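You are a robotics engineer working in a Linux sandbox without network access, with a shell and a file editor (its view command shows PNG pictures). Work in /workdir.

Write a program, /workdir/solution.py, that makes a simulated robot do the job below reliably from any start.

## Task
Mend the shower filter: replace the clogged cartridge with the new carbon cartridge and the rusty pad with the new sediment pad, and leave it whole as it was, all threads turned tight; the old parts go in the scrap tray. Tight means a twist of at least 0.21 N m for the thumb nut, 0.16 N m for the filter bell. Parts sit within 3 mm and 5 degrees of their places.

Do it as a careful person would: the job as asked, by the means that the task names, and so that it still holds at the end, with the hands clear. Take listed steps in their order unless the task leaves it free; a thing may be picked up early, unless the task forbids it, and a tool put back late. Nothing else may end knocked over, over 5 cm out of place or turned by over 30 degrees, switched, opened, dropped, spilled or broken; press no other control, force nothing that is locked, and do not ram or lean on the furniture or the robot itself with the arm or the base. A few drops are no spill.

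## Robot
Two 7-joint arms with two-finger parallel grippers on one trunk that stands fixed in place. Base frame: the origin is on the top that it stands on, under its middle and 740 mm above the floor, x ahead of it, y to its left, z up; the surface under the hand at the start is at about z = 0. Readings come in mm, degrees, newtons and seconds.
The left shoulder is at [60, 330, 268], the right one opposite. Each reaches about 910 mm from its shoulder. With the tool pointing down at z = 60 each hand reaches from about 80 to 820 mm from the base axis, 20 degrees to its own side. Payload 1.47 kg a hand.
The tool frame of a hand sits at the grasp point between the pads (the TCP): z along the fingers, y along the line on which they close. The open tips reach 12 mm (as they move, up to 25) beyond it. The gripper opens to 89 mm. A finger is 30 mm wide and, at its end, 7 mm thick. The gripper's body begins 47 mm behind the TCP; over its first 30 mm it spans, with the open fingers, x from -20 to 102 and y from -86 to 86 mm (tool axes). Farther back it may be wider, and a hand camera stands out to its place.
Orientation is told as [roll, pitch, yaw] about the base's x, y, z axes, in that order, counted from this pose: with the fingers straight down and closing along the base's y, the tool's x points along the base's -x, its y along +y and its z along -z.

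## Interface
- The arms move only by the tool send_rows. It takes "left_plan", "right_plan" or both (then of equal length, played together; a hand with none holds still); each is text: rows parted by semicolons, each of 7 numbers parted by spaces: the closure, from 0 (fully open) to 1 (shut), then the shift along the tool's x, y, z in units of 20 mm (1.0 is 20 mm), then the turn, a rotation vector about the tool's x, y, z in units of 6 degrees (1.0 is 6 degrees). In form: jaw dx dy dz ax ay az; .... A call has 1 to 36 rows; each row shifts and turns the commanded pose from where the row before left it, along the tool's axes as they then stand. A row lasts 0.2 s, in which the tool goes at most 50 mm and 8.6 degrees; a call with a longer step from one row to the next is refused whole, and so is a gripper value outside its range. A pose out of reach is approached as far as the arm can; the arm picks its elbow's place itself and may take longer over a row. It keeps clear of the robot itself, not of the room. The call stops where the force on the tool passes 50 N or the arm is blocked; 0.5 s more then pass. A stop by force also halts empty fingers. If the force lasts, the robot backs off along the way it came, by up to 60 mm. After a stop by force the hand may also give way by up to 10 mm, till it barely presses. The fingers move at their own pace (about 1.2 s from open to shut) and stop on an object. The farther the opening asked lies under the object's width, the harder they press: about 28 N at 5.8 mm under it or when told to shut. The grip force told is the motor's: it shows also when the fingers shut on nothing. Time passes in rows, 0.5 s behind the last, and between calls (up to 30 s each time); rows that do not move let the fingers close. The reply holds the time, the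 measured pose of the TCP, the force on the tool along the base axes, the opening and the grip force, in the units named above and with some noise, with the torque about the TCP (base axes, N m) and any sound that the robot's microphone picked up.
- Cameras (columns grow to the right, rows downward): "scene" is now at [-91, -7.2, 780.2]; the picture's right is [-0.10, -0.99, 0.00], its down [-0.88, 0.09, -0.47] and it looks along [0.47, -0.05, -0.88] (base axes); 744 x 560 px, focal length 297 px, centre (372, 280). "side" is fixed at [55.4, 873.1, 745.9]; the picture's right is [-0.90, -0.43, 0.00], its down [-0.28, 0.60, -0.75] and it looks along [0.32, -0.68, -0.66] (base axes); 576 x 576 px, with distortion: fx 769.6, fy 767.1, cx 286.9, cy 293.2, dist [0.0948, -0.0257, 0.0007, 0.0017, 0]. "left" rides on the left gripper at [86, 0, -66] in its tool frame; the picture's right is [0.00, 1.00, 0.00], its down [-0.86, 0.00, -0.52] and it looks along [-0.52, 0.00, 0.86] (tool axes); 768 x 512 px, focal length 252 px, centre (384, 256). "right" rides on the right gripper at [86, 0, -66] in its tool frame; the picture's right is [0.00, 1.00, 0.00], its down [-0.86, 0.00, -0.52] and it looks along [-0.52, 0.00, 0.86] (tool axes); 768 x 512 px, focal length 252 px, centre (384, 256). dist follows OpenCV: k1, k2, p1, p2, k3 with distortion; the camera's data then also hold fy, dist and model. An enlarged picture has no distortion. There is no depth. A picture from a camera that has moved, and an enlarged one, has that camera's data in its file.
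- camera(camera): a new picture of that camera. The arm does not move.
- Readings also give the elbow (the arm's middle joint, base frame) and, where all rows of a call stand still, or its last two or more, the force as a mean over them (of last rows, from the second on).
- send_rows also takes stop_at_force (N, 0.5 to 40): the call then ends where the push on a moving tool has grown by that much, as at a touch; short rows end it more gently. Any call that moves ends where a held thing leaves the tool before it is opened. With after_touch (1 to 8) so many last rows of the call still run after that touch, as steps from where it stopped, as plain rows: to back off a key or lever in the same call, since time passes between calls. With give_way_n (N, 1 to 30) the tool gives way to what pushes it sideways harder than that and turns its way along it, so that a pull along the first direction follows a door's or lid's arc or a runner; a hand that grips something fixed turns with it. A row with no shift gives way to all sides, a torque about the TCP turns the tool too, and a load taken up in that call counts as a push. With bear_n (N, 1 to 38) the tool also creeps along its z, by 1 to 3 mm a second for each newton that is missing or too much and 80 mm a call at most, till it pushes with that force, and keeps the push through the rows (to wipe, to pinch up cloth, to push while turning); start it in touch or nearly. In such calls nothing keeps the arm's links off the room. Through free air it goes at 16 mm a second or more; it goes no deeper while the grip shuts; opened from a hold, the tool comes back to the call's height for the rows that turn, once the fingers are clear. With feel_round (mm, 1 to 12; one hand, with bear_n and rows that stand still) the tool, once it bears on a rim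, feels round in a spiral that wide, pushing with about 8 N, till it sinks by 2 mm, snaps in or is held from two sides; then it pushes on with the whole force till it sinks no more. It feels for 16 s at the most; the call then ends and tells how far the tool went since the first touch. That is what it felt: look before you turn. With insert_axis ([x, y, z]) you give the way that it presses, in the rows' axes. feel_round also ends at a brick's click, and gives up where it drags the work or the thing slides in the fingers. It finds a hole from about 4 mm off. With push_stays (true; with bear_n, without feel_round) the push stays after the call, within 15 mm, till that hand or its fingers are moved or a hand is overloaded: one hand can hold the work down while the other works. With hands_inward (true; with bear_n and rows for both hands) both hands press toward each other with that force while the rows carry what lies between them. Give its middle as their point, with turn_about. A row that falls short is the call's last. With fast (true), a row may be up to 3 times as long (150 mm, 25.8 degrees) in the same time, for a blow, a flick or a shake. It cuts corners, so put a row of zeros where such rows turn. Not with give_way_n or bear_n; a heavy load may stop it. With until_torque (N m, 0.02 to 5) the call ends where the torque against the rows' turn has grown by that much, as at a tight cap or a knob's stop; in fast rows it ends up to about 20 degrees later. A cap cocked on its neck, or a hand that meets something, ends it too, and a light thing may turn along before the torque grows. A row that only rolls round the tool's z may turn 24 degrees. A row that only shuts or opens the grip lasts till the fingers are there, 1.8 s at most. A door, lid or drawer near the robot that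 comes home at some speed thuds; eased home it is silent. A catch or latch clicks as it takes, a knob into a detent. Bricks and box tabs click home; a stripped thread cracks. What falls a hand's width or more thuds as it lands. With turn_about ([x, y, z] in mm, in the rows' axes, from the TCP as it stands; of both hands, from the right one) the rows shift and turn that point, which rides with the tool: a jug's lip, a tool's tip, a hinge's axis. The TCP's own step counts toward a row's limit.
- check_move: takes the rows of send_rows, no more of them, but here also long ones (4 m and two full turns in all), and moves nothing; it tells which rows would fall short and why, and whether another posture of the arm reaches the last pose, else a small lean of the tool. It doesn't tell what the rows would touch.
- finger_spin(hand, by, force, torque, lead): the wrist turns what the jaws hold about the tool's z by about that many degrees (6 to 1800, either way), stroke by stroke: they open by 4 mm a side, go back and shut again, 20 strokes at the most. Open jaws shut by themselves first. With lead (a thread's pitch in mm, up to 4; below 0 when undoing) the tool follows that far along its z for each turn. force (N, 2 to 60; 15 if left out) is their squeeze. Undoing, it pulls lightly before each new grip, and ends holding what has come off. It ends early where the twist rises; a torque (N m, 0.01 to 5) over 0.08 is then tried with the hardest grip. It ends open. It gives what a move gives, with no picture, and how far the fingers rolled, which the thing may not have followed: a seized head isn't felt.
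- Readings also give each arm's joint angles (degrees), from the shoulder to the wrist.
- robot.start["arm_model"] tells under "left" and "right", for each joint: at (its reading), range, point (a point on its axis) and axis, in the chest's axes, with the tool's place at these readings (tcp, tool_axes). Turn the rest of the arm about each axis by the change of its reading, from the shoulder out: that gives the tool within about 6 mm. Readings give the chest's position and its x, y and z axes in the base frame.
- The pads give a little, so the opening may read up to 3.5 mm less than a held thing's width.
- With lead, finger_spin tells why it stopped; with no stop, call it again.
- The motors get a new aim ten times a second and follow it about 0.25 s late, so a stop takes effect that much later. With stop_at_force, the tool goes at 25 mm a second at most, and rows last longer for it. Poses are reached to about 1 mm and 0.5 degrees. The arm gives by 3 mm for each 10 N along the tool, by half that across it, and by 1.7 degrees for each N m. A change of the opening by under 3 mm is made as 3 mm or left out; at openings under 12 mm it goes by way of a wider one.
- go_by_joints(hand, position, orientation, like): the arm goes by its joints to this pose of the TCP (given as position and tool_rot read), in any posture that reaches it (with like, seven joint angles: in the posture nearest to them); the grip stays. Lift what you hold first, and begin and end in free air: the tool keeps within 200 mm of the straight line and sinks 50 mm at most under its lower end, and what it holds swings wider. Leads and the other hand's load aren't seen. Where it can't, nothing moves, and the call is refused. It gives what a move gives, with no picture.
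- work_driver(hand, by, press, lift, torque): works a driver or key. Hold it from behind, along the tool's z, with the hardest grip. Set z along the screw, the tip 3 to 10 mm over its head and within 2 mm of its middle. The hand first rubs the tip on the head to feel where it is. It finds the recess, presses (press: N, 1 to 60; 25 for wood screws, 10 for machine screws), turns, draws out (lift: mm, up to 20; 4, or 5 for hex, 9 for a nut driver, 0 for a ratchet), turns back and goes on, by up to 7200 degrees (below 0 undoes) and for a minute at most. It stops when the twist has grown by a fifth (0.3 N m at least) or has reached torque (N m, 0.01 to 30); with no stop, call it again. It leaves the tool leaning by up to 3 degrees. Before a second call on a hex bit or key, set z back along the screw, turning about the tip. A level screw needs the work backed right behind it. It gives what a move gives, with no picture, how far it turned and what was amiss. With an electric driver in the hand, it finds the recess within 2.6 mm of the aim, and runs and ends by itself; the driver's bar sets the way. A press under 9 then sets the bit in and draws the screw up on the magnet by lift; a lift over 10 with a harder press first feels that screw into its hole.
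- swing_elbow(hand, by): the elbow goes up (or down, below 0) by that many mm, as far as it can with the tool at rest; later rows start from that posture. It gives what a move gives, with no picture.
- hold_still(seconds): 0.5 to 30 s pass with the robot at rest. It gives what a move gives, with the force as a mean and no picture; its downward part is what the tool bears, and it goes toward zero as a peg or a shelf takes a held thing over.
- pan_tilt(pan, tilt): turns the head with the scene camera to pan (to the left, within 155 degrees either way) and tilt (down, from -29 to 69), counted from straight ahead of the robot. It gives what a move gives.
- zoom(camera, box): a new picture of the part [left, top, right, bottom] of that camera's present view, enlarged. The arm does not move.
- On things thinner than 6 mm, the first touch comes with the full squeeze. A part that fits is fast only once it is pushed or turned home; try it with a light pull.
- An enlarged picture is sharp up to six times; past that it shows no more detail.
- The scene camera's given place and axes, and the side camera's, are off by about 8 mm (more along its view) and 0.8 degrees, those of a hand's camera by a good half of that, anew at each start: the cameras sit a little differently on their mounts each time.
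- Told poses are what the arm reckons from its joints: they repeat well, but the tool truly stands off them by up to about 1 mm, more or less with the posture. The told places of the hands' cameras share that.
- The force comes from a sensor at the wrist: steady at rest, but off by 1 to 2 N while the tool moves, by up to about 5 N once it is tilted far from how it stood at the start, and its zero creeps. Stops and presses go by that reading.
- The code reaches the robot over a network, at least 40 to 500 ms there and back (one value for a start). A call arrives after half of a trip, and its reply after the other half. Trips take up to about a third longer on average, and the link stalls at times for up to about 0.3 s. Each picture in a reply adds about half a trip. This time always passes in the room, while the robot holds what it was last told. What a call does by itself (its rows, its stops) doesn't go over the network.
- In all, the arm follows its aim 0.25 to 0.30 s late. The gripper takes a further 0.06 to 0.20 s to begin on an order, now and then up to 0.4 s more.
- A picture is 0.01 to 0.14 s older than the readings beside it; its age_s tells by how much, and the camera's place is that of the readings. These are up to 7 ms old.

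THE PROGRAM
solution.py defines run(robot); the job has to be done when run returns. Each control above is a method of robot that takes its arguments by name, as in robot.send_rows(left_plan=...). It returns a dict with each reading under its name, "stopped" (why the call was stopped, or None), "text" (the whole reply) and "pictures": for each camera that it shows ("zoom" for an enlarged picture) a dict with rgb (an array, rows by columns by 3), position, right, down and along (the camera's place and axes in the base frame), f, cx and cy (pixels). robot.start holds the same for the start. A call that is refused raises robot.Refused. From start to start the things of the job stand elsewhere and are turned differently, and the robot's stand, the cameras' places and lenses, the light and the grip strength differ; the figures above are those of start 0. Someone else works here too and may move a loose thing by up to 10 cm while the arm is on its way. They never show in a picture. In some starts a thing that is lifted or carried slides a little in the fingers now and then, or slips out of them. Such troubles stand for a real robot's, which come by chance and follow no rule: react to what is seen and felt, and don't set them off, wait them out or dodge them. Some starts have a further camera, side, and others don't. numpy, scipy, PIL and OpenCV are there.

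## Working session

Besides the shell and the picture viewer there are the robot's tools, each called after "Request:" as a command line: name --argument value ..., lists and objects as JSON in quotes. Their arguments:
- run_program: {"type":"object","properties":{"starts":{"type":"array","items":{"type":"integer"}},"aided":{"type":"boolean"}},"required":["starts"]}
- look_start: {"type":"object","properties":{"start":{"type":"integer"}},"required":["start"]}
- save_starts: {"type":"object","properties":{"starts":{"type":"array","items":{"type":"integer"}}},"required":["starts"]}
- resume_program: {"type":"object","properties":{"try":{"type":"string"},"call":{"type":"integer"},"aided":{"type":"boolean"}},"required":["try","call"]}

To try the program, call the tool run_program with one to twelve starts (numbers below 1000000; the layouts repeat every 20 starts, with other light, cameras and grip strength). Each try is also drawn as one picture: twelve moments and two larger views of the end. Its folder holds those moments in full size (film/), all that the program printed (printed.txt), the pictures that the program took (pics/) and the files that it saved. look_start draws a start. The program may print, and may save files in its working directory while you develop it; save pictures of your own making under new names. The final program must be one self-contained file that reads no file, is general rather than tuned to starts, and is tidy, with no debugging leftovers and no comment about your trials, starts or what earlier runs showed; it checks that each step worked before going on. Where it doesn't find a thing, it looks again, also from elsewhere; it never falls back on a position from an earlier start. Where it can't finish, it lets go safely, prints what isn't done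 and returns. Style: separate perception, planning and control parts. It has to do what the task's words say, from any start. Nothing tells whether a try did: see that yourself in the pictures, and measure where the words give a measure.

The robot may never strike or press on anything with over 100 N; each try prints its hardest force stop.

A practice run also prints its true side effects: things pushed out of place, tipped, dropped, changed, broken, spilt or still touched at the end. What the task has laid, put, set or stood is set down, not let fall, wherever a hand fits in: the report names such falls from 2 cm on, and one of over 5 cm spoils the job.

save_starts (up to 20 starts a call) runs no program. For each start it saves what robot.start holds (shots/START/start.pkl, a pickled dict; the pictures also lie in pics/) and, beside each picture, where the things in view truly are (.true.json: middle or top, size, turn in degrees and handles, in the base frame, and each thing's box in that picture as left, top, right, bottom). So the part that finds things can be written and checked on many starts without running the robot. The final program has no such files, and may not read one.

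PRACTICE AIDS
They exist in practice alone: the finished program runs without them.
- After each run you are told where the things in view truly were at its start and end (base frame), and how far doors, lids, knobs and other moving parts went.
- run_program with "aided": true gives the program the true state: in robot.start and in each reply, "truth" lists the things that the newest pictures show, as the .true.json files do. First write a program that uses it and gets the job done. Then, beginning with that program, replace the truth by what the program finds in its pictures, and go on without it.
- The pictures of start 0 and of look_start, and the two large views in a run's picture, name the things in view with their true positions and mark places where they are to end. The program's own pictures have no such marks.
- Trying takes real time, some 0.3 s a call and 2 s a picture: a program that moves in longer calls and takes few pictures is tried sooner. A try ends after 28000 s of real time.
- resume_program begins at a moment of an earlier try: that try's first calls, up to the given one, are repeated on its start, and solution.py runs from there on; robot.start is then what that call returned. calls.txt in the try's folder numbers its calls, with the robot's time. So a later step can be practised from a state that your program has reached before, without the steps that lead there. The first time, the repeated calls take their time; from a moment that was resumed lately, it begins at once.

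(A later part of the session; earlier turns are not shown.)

View /workdir/v/a.png

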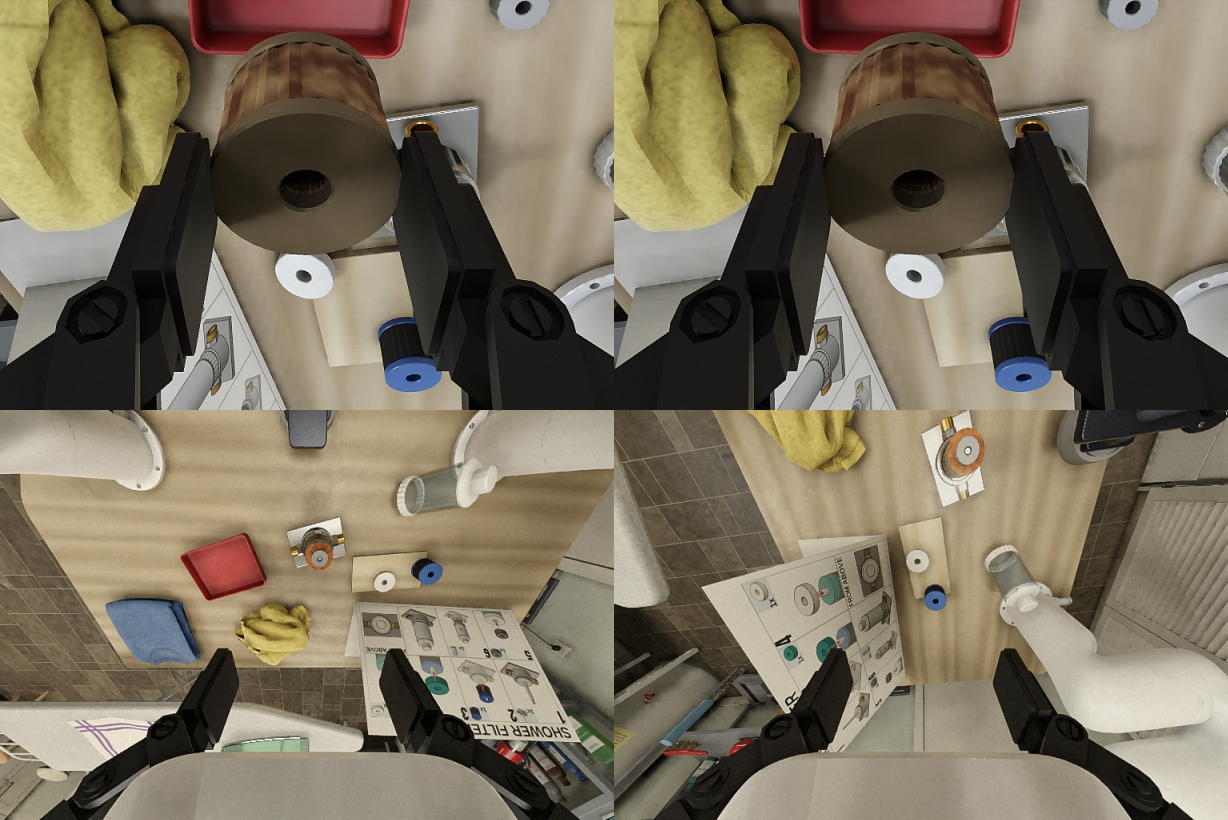

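```bash
cd /workdir && wc -l src/*.py && cat src/a_geometry.py src/b_things.py
```

```text
  114 src/a_geometry.py
  174 src/b_things.py
  339 src/c_perception.py
  278 src/d_planning.py
  195 src/e_control.py
  412 src/f_job.py
 1512 total
"""Mend the shower filter.

The file has five parts: geometry, the things of the job, perception, planning
and control, and last the job itself. Lengths are in mm, angles in degrees.
"""
import contextlib
import functools
import math
import re
from dataclasses import dataclass, replace

import cv2
import numpy as np
from scipy import ndimage
from scipy.spatial.transform import Rotation

# =============================================================================
# Geometry
# =============================================================================

UP = np.array([0.0, 0.0, 1.0])
TOOL_DOWN = np.diag([-1.0, 1.0, -1.0])


def turn(vector):
    """Rotation matrix of a rotation vector in degrees."""
    return Rotation.from_rotvec(np.array(vector, float), degrees=True).as_matrix()


def turn_vector(matrix):
    return Rotation.from_matrix(matrix).as_rotvec(degrees=True)


def swing(start, end):
    """The least rotation that takes one unit vector to another."""
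    axis = np.cross(start, end)
    size = np.linalg.norm(axis)
    return turn(axis / size * angle(start, end)) if size > 1e-9 else np.eye(3)


def angle(a, b):
    return math.degrees(math.acos(np.clip(np.dot(a, b), -1, 1)))


def bearing(vector):
    return math.degrees(math.atan2(vector[1], vector[0]))


def heading(degrees):
    return np.array([math.cos(math.radians(degrees)), math.sin(math.radians(degrees)), 0.0])


def wrap(degrees):
    return (degrees + 180) % 360 - 180


def flat_distance(a, b):
    return math.hypot(a[0] - b[0], a[1] - b[1])


class Pose:
    """A place p and axes R (as columns)."""

    def __init__(self, p=(0, 0, 0), R=None):
        self.p = np.array(p, float)
        self.R = np.eye(3) if R is None else np.array(R, float)

    def __matmul__(self, other):
        return Pose(self.p + self.R @ other.p, self.R @ other.R)

    def __call__(self, points):
        return np.asarray(points, float) @ self.R.T + self.p

    def inverse(self):
        return Pose(-self.R.T @ self.p, self.R.T)

    def local(self, points):
        return (np.asarray(points, float) - self.p) @ self.R

    def moved(self, shift):
        return Pose(self.p + shift, self.R)

    def raised(self, height):
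        return self.moved(UP * height)

    def at_height(self, z):
        return Pose([self.p[0], self.p[1], z], self.R)

    def nudged(self, change):
        """Shifted and turned in its own axes by six numbers."""
        return self @ Pose(change[:3], turn(change[3:]))

    @property
    def axis(self):
        return self.R[:, 2]

    @property
    def yaw(self):
        return bearing(self.R[:, 0])

    @property
    def tilt(self):
        return min(angle(self.axis, UP), angle(self.axis, -UP))


def upright(x, y, z=0.0, yaw=0.0):
    return Pose([x, y, z], turn([0, 0, yaw]))


def tool_down(point, azimuth):
    """The tool pointing down, with its camera toward the azimuth."""
    return Pose(point, turn([0, 0, azimuth - 180]) @ TOOL_DOWN)


# =============================================================================
# The things of the job
# =============================================================================


@dataclass(frozen=True)
class Cylinder:
    """A cylinder on the z axis. `seen` names the edges that show in pictures."""
    radius: float
    foot: float
    top: float
    seen: str = "top foot side"

    def edges(self, eye):
        """Points on its edges as seen from the eye, and their tangents."""
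        edges = []
        for name, z in (("top", self.top), ("foot", self.foot)):
            if name in self.seen:
                a = np.linspace(0, 2 * np.pi, int(24 + 2 * self.radius), endpoint=False)
                ring = np.c_[np.cos(a), np.sin(a), 0 * a]
                edges.append((ring * self.radius + UP * z, np.cross(UP, ring)))
        distance = math.hypot(eye[0], eye[1])
        if "side" in self.seen and distance > 1.2 * self.radius:
            line = np.outer(np.arange(self.foot + 1.5, self.top - 1, 3), UP)
            aside = math.degrees(math.acos(self.radius / distance))
            for way in (bearing(eye) - aside, bearing(eye) + aside):
                edges.append((line + self.radius * heading(way), 0 * line + UP))
        return edges

    def hides(self, points, eye):
        ray = eye - points
        rise = np.where(abs(ray[:, 2]) < 1e-6, 1e-6, ray[:, 2])
        ends = (np.array([[self.foot + 0.2], [self.top - 0.2]]) - points[:, 2]) / rise
        first, last = np.maximum(ends.min(0), 0), np.minimum(ends.max(0), 1)
        along = -(points[:, :2] * ray[:, :2]).sum(1) / ((ray[:, :2] ** 2).sum(1) + 1e-9)
        nearest = points[:, :2] + np.clip(along, first, last)[:, None] * ray[:, :2]
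        return (first < last) & (np.hypot(*nearest.T) < self.radius - 0.05)

    def gap(self, points):
        aside = np.hypot(points[:, 0], points[:, 1]) - self.radius
        return np.maximum(aside, np.maximum(points[:, 2] - self.top, self.foot - points[:, 2]))


@dataclass(frozen=True)
class Box:
    """A box about the z axis, hollow if it has a wall. Its top or its silhouette shows."""
    half_x: float
    half_y: float
    foot: float
    top: float
    seen: str = "top"
    wall: float = 0.0

    def edges(self, eye):
        edges = []
        for side in range(4 if self.seen else 0):
            out, half = (self.half_y, self.half_x) if side % 2 else (self.half_x, self.half_y)
            normal, tangent = heading(90 * side), heading(90 * side + 90)
            z = self.foot if self.seen == "silhouette" and eye @ normal > out else self.top
            line = np.outer(np.linspace(-0.85, 0.85, 26) * half, tangent)
            edges.append((line + out * normal + UP * z, 0 * line + tangent))
        return edges

    def hides(self, points, eye):
        return np.zeros(len(points), bool)

    def gap(self, points):
        aside = np.maximum(abs(points[:, 0]) - self.half_x, abs(points[:, 1]) - self.half_y)
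        if self.wall:
            aside = np.maximum(aside, -aside - self.wall)
        return np.maximum(aside, points[:, 2] - self.top)


def lifted(shape, height, **changes):
    return tuple(replace(solid, foot=solid.foot + height, top=solid.top + height, **changes)
                 for solid in shape)


@dataclass(frozen=True)
class Colour:
    """Log ratios to the table's wood: red to green, blue to green, and brightness."""
    mean: tuple
    spread: tuple

    def likeness(self, tones):
        return np.exp(-0.5 * (((tones - self.mean) / self.spread) ** 2).sum(-1))


WOOD = Colour((0.0, 0.0, 0.0), (0.09, 0.1, 0.45))
WHITE = Colour((-0.09, 0.15, 0.33), (0.06, 0.06, 0.2))
PAPER = Colour((-0.08, 0.13, 0.05), (0.06, 0.06, 0.25))
GREY = Colour((-0.1, 0.17, -0.15), (0.06, 0.07, 0.4))
BLUE = Colour((-0.5, 0.6, -0.35), (0.22, 0.22, 0.4))
TEAL = Colour((-0.58, 0.12, -0.05), (0.22, 0.12, 0.4))
ORANGE = Colour((0.42, -0.42, -0.3), (0.18, 0.25, 0.4))
TAN = Colour((0.04, -0.11, -0.3), (0.06, 0.09, 0.2))
RED = Colour((0.8, 0.15, -0.8), (0.35, 0.15, 0.6))


@dataclass(frozen=True, eq=False)
class Part:
    """A round part of the filter. Its frame is at the middle of its foot, z up its axis."""
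    name: str
    shape: tuple
    colour: Colour
    face: tuple          # inner radius, outer radius and height of its coloured upper face
    seat: float          # height of its foot in the whole filter
    height: float
    width: float         # across the place where it is gripped
    tips: float          # height of the finger tips over its foot when gripped
    pitch: float = 0.0   # of its thread
    thread: float = 0.0  # how far over the seat its foot meets the thread
    tight: float = 0.0   # the least twist, in N m

    @property
    def radius(self):
        return max(solid.radius for solid in self.shape)

    def middle(self, pose):
        return pose(UP * self.height / 2)

    def lowest(self, pose):
        return (self.middle(pose)[2] - self.height / 2 * abs(pose.axis[2])
                - self.radius * math.hypot(*pose.axis[:2]))


def disc(name, colour, height, seat):
    shape = (Cylinder(24.9, 0.7, height - 0.7), Cylinder(6.6, 0.7, height - 0.7, "top foot"))
    return Part(name, shape, colour, (7, 25, height), seat, height, width=50, tips=2.5)


def cartridge(name, colour):
    shape = (Cylinder(24.9, 0.8, 5.4, "top foot"), Cylinder(24.3, 6.4, 36, "foot side"),
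             Cylinder(24.9, 36.6, 41.3, "top foot"), Cylinder(6.6, 0.7, 41.3, "top"))
    return Part(name, shape, colour, (7, 25, 42), seat=46, height=42, width=50, tips=21)


OLD_CARTRIDGE = cartridge("clogged cartridge", TAN)
NEW_CARTRIDGE = cartridge("new carbon cartridge", BLUE)
RING = disc("mineral ring", TEAL, height=16, seat=88)
OLD_PAD = disc("rusty pad", ORANGE, height=12, seat=104)
NEW_PAD = disc("new sediment pad", WHITE, height=12, seat=104)
NUT = Part("thumb nut", (Cylinder(14.6, 0.7, 13.3), Cylinder(4.4, 0.7, 13.5, "top")),
           GREY, (4.6, 14.5, 14), seat=116, height=14, width=29, tips=3,
           pitch=1.25, thread=11, tight=0.21)
BELL = Part("filter bell",
            (Cylinder(34, 0, 12, ""), Cylinder(31.5, 12, 101, ""),
             Cylinder(32.5, 101, 103.8, "top foot"), Cylinder(16.7, 108, 128.8, "top side"),
             Cylinder(14.75, 128.8, 131, "top")),
            WHITE, (0, 32, 104), seat=36, height=131, width=33.5, tips=115.5,
            pitch=2.5, thread=7.5, tight=0.16)

STEM_TOP = 128.0
BASE = (Box(58.6, 40.9, 0, 8), Box(66, 12, 0, 34, ""), Cylinder(35, 8, 46, ""))
STEM = (Cylinder(6, 46, 113, "side"), Cylinder(4, 113, 127, "side"),
        Cylinder(3, 127, STEM_TOP, "top"))
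TRAY_FLOOR = 4.0
TRAY = (Box(79, 59, 5, 29.5, "silhouette", wall=4),)
BOARD_TOP = 8.0
BOARD = (Box(45, 85, 0, BOARD_TOP),)
LEAFLET = (Box(148.5, 210, -150, 0),)
LEAFLET_FACE = Pose(R=turn([0, -63, 0])) @ Pose([148.5, 0, 0])


def filter_shape(parts):
    """The head with these parts on it. Discs have play on the stem, so they only hide."""
    if BELL in parts:
        return BASE + lifted(BELL.shape, BELL.seat)
    shape = BASE + STEM
    for part in parts:
        shape += lifted(part.shape, part.seat, **({} if part.pitch else {"seen": ""}))
    return shape
```

```bash
cd /workdir && cat src/c_perception.py
```

```text
# =============================================================================
# Perception
# =============================================================================

CELL = 2.0
TABLE = np.stack(np.meshgrid(np.arange(-60, 520, CELL), np.arange(-520, 620, CELL), [0.0],
                             indexing="ij"), -1)[:, :, 0]

# How firmly a fit holds on to its first guess: x, y, z and the turns about them.
FREE_PART = np.array([0.01, 0.01, 0.01, 0.02, 0.02, 1e3])
LEVEL = np.array([0.01, 0.01, 0.01, 1e4, 1e4, 0.01])
STANDING = np.array([0.01, 0.01, 3.0, 40.0, 40.0, 0.01])
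ON_TABLE = np.array([0.01, 0.01, 1e3, 1e4, 1e4, 0.01])
MOUNT = np.array([0.02, 0.02, 0.02, 1.0, 1.0, 1.0])


def picture_pose(picture):
    axes = np.c_[picture["right"], picture["down"], picture["along"]]
    return Pose(picture["position"], Rotation.from_matrix(axes).as_matrix())


def sample(image, pixels):
    pixels = np.clip(pixels, -9, 9999).astype(np.float32)
    return cv2.remap(image, pixels[..., 0], pixels[..., 1], cv2.INTER_LINEAR,
                     borderMode=cv2.BORDER_REPLICATE)


def cell_of(points):
    index = np.round((points[..., :2] - TABLE[0, 0, :2]) / CELL).astype(int)
    index = np.clip(index, 0, np.array(TABLE.shape[:2]) - 1)
    return index[..., 0], index[..., 1]


class View:
    """A picture, with its camera's told place corrected by the error of the mount."""

    def __init__(self, picture, mount, wood=None):
        self.told = picture_pose(picture)
        self.pose = self.told @ mount
        self.focus = picture["f"]
        self.centre = np.array([picture["cx"], picture["cy"]]) - 0.5
        self.rgb = np.asarray(picture["rgb"], np.float32)[..., :3]
        self.lab = cv2.cvtColor(self.rgb / 255, cv2.COLOR_RGB2Lab) * np.float32([1, 1.5, 1.5])
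        self.smooth = cv2.GaussianBlur(self.lab, (0, 0), 1.0)
        self.wood = self.table_colour() if wood is None else wood
        red, green, blue = np.moveaxis(np.log((self.rgb + 2) / (np.float32(self.wood) + 2)), -1, 0)
        self.tones = np.stack([red - green, blue - green, green], -1)

    def project(self, points, pose=None):
        local = (pose or self.pose).local(points)
        return self.centre + self.focus * local[..., :2] / np.maximum(local[..., 2:], 1)

    def scale(self, points):
        """Pixels for each mm at these points."""
        return self.focus / np.maximum(self.pose.local(points)[..., 2], 1)

    def shows(self, points):
        pixels = self.project(points)
        return ((pixels > 2) & (pixels < np.array(self.rgb.shape[1::-1]) - 3)).all(-1)

    def table_colour(self):
        near = TABLE[(abs(TABLE[..., 0] - 170) < 120) & (abs(TABLE[..., 1]) < 260)][::7]
        return np.median(sample(self.rgb, self.project(near[self.shows(near)])[None])[0], 0)

    def tones_at(self, points):
        return sample(self.tones, self.project(points))

    def likeness(self, colour, points):
        return colour.likeness(self.tones_at(points)) * self.shows(points)

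    def outline(self, shape, pose):
        """A shape's visible edges: own points, pixels, normals in the picture, scales."""
        eye = pose.local(self.pose.p)
        points, tangents = map(np.vstack, zip(*(e for solid in shape for e in solid.edges(eye))))
        hidden = np.any([solid.hides(points, eye) for solid in shape], 0)
        keep = ~hidden & self.shows(pose(points))
        points, tangents = points[keep], tangents[keep]
        pixels = self.project(pose(points))
        along = self.project(pose(points + 0.1 * tangents)) - pixels
        normals = along[:, ::-1] * [-1, 1] / (np.linalg.norm(along, axis=1)[:, None] + 1e-9)
        return points, pixels, normals, self.scale(pose(points))


class Edges:
    """The edges that a view has within some mm of a shape's outline."""

    def __init__(self, view, shape, pose, reach):
        self.view = view
        self.points, pixels, self.normals, self.scales = view.outline(shape, pose)
        self.pixels, self.weights = pixels, np.zeros(len(pixels))
        if len(pixels) == 0:
            return
        width = max(reach * np.median(self.scales), 2.5)
        steps = np.arange(-math.ceil(width) - 1, math.ceil(width) + 1.1, 0.5)
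        lines = pixels[:, None] + steps[:, None] * self.normals[:, None]
        along = self.normals[:, None, ::-1] * [-2, 2]
        profile = sum(sample(view.smooth, lines + k * along) for k in (-1, 0, 1)) / 3
        slope = np.linalg.norm(profile[:, 2:] - profile[:, :-2], axis=2)
        before, here, after = slope[:, :-2], slope[:, 1:-1], slope[:, 2:]
        peaks = (here >= before) & (here > after) & (here > 0.7)
        merit = peaks * np.sqrt(here) * np.exp(-(steps[2:-2] / width) ** 2)
        best = np.arange(len(pixels)), merit.argmax(1)
        bend = np.minimum(before[best] - 2 * here[best] + after[best], -1e-6)
        offset = steps[2:-2][best[1]] + np.clip(0.25 * (before[best] - after[best]) / bend, -1, 1)
        self.pixels = pixels + offset[:, None] * self.normals
        self.weights = peaks[best] * np.minimum(here[best] / 3, 1)

    def misses(self, pose, camera=None):
        """How far, in mm, the outline at this pose lies from the edges."""
        pixels = self.view.project(pose(self.points), camera)
        return ((pixels - self.pixels) * self.normals).sum(1) / self.scales

    def support(self, pose):
        """The share of the outline that lies on an edge."""
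        close = abs(self.misses(pose)) < np.maximum(0.5, 1.2 / self.scales)
        return (close * np.minimum(2 * self.weights, 1)).sum() / max(len(close), 40)


@dataclass
class Fit:
    pose: Pose
    support: float


def solve(misses, weights, stiffness, change, tolerance):
    """Robust Gauss-Newton steps; the stiffness draws the change toward zero."""
    for _ in range(4):
        now = misses(change)
        slopes = np.array([misses(change + d) - now for d in 1e-3 * np.eye(len(change))]) / 1e-3
        trust = weights / (1 + (now / tolerance) ** 2)
        change = change - np.linalg.solve((slopes * trust) @ slopes.T + np.diag(stiffness),
                                          slopes @ (trust * now) + stiffness * change)
    return change


def refine(view, shape, guess, stiffness, reaches=(3, 2, 1.2, 0.8, 0.8)):
    """Draw a shape's outline onto the edges near it."""
    change = np.zeros(6)
    for reach in reaches:
        edges = Edges(view, shape, guess.nudged(change), reach)
        change = solve(lambda c: edges.misses(guess.nudged(c)), edges.weights, stiffness,
                       change, reach / 3)
    pose = guess.nudged(change)
    return Fit(pose, edges.support(pose))


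def align(view, shape, guesses, span, step=1.0):
    """Slide each guess level over the picture to where its outline meets the most edges."""
    size = step * float(view.scale(guesses[0].p))
    blurred = cv2.GaussianBlur(view.lab, (0, 0), max(0.8 * size, 0.8))
    slopes = [cv2.Sobel(blurred, -1, *order) * (max(size, 1) / 8) for order in ((1, 0), (0, 1))]
    line = np.arange(-span, span + 0.1, step)
    shifts = np.stack(np.meshgrid(line, line, [0.0]), -1).reshape(-1, 3)
    fits = []
    for guess in guesses:
        points, _, normals, _ = view.outline(shape, guess)
        if len(points) < 20:
            continue
        few = slice(None, None, 1 + len(points) // 130)
        moved = guess(points[few]) + shifts[:, None]
        across, down = (sample(slope, view.project(moved)) for slope in slopes)
        x, y = normals[few].T[..., None].astype(np.float32)
        strength = np.maximum(np.linalg.norm(across * x + down * y, axis=2)
                              - np.linalg.norm(across * y - down * x, axis=2), 0)
        scores = (strength / (strength + 2) * view.shows(moved)).mean(1)
        fits.append(Fit(guess.moved(shifts[scores.argmax()]), scores.max()))
    return [fit.pose for fit in sorted(fits, key=lambda fit: -fit.support)]


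def best_fit(view, shape, guesses, stiffness, span, step=1.0, tries=3):
    poses = align(view, shape, guesses, span, step)[:tries]
    fits = [refine(view, shape, pose, stiffness) for pose in poses]
    return max(fits, key=lambda fit: fit.support, default=Fit(guesses[0], 0.0))


def has_colour(view, part, pose):
    """Whether the part's face has its hue; enlarged pictures differ in brightness."""
    inner, outer, height = part.face
    ring = np.array([heading(a) for a in range(0, 360, 10)]) * (inner + 2 * outer) / 3
    tones = np.median(view.tones_at(pose(ring + UP * height)[None])[0], 0)
    return part.colour.likeness(np.r_[tones[:2], part.colour.mean[2]]) > 0.05


def tipped(part, pose, tilt, ways):
    """The pose tipped about the part's upper face, in so many directions."""
    face = Pose(UP * part.face[2])
    return [pose @ face @ Pose(R=turn(tilt * heading(360 * k / ways))) @ face.inverse()
            for k in range(ways)]


def swung(part, pose, axis):
    """The pose, and poses swung from it about an axis through the place of the grip."""
    pivot = Pose(pose(UP * (part.tips + part.height) / 2))
    return [pivot @ Pose(R=turn(by * axis)) @ pivot.inverse() @ pose
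            for by in (0, -8, 8, -18, 18, -30, 30)]


def measure_part(view, part, guesses, span, axis=UP):
    """The pose of a part near one of the guesses, or None.

    A part that may as well be square to the axis, or on its seat, is taken to be so.
    """
    fit = best_fit(view, part.shape, guesses, FREE_PART, span, tries=9)
    if fit.support < 0.6 or not has_colour(view, part, fit.pose):
        return None
    square = Pose(fit.pose(UP * part.height) - axis * part.height,
                  swing(fit.pose.axis, axis) @ fit.pose.R)
    square = refine(view, part.shape, square, LEVEL, (2, 1.2, 0.8))
    if angle(fit.pose.axis, axis) > 3 and square.support < fit.support - 0.05:
        return fit.pose
    if abs(square.pose.p[2] - part.seat) < 2:
        square = refine(view, part.shape, square.pose.at_height(part.seat), ON_TABLE, (2, 1.2, 0.8))
    return square.pose


def unsunk(view, part, pose):
    """A picture tells distance badly: draw a pose that is sunk in the table toward the camera."""
    sight = view.pose.p - part.middle(pose)
    return pose.moved(sight * max(-part.lowest(pose), 0) / sight[2])


def measure_head(view, stack, guess):
    """The pose of the head with these parts on it, close to the guess, or None."""
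    guesses = [upright(*guess.p[:2], yaw=guess.yaw + by) for by in range(-16, 17, 4)]
    fit = best_fit(view, filter_shape(stack), guesses, STANDING, 8)
    return fit.pose if fit.support > 0.5 else None


def find_head(view, near, span):
    """The head's rough pose, by the outline of its foot plate, or None."""
    guesses = [upright(*near[:2], yaw=yaw) for yaw in range(0, 180, 6)]
    fit = best_fit(view, BASE + (Cylinder(33, 46, 140, ""),), guesses, LEVEL, span, 3.0)
    return upright(*fit.pose.p[:2], yaw=fit.pose.yaw) if fit.support > 0.5 else None


def calibrate(views, shape, guess):
    """The error of a hand camera's mount, from views of one standing thing, or None."""
    loose = np.array([0.01, 0.01, 0.01, 1.0, 1.0, 0.1])
    heights = [guess.raised(z) for z in (-10, -5, 0, 5, 10)]
    poses = [best_fit(view, shape, heights, loose, 18).pose for view in views]
    change = np.zeros(12)
    for reach in (6, 2, 1.5, 1.2, 0.8, 0.8):
        edges = [Edges(view, shape, pose, min(reach, 2)) for view, pose in zip(views, poses)]

        def misses(c):
            mount, pose = Pose().nudged(c[:6]), guess.nudged(c[6:])
            return np.concatenate([e.misses(pose, e.view.told @ mount) for e in edges])

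        weights = np.concatenate([e.weights for e in edges])
        stiffness = np.r_[MOUNT, STANDING * [1, 1, 1e4, 1, 1, 1]]
        change = solve(misses, weights, stiffness, change, reach / 3)
        mount, poses = Pose().nudged(change[:6]), [guess.nudged(change[6:])] * len(views)
        for view in views:
            view.pose = view.told @ mount
    good = np.median([e.support(poses[0]) for e in edges]) > 0.6
    return mount if good else None


def sightings(view, part, foot, most=4):
    """Places in a wide view where a face of the part's size and colour shows, best first."""
    inner, outer, height = part.face
    radii = np.hypot(*np.mgrid[-24:25, -24:25]) * CELL
    face = (radii > inner + 1) & (radii < outer - 1)
    around = (radii > outer + 3) & (radii < outer + 11)
    hole = radii < inner - 1
    pattern = face / face.sum() - 0.8 * around / around.sum() - 0.25 * hole / max(hole.sum(), 1)
    score = cv2.filter2D(view.likeness(part.colour, TABLE + UP * (foot + height)), -1, pattern)
    peaks = (score == ndimage.maximum_filter(score, int(2 * outer / CELL))) & (score > 0.1)
    return [Pose(p + UP * foot) for p in TABLE[peaks][np.argsort(-score[peaks])]][:most]


def measure_tray(view, guess, span=14):
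    guesses = [guess.nudged([0, 0, 0, 0, 0, by]) for by in (0, -4, 4)]
    fit = best_fit(view, TRAY, guesses, ON_TABLE, span, 2.0)
    floor = fit.pose(np.mgrid[-60:61:10, -40:41:10, 15:16].T.reshape(1, -1, 3))
    return fit.pose if fit.support > 0.3 and view.likeness(RED, floor).mean() > 0.25 else None


def find_tray(view):
    """The largest red patch of the tray's size."""
    labels, count = ndimage.label(view.likeness(RED, TABLE + UP * 25) > 0.2)
    for label in 1 + np.argsort(-np.bincount(labels.ravel())[1:])[:min(count, 3)]:
        middle, sides, yaw = cv2.minAreaRect(TABLE[labels == label][:, :2].astype(np.float32))
        if 135 < max(sides) < 200 and 95 < min(sides) < 150:
            return measure_tray(view, upright(*middle, yaw=yaw + 90 * (sides[0] < sides[1])))
    return None


def find_board(view, near):
    guesses = [upright(*near[:2], yaw=yaw) for yaw in range(-24, 25, 4)]
    fit = best_fit(view, BOARD, guesses, ON_TABLE, 100, 3.0)
    return fit.pose if fit.support > 0.4 else None


def find_leaflet(view):
    """The pose of the leaflet's face: paper inside its outline, none just outside."""
    def grid(xs, ys):
        return LEAFLET_FACE(np.stack(np.meshgrid(xs, ys, [0.0]), -1).reshape(-1, 3))

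    inside = np.vstack([grid([-141, -132], np.linspace(-200, 200, 12)),
                        grid(np.linspace(-120, 60, 6), [-203, 203])])
    outside = np.vstack([grid([-156, -170], np.linspace(-200, 200, 12)),
                         grid(np.linspace(-120, 60, 6), [-222, 222])])
    places = TABLE[140::2, ::4].reshape(-1, 1, 3)
    paper = np.pad(PAPER.likeness(view.tones)[1:-1, 1:-1], 1)
    best = Fit(None, 0.35)
    for yaw in range(-24, 25, 3):
        within, without = (sample(paper, view.project(places + upright(0, 0, yaw=yaw)(points)))
                           for points in (inside, outside))
        scores = within.mean(1) - without.mean(1)
        if scores.max() > best.support:
            best = Fit(upright(*places[scores.argmax(), 0, :2], yaw=yaw) @ LEAFLET_FACE,
                       scores.max())
    return best.pose


def shadow_of(view, shape, pose):
    """The cells of the table that a thing covers in a view."""
    points = []
    for solid in shape:
        eye = pose.local(view.pose.p)
        points += [edge[0] for z in (solid.foot, solid.top)
                   for edge in replace(solid, top=z, seen="top").edges(eye)]
    rays = pose(np.vstack(points)) - view.pose.p
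    ground = view.pose.p - rays * (view.pose.p[2] / np.minimum(rays[:, 2:], -1))
    mask = np.zeros(TABLE.shape[:2], np.uint8)
    cv2.fillConvexPoly(mask, cv2.convexHull(np.stack(cell_of(ground)[::-1], -1)), 1)
    return ndimage.binary_dilation(mask, iterations=8)


def map_table(view, things):
    """For each cell, how far it is to the end of the bare wood and to unknown clutter."""
    wood = view.likeness(WOOD, TABLE) > 0.15
    known = np.any([shadow_of(view, shape, pose) for shape, pose in things], 0)
    clutter = ndimage.binary_opening(~wood & ~known & view.shows(TABLE), iterations=5)
    return (CELL * ndimage.distance_transform_edt(ndimage.binary_closing(wood, iterations=2)),
            CELL * ndimage.distance_transform_edt(~clutter))
```

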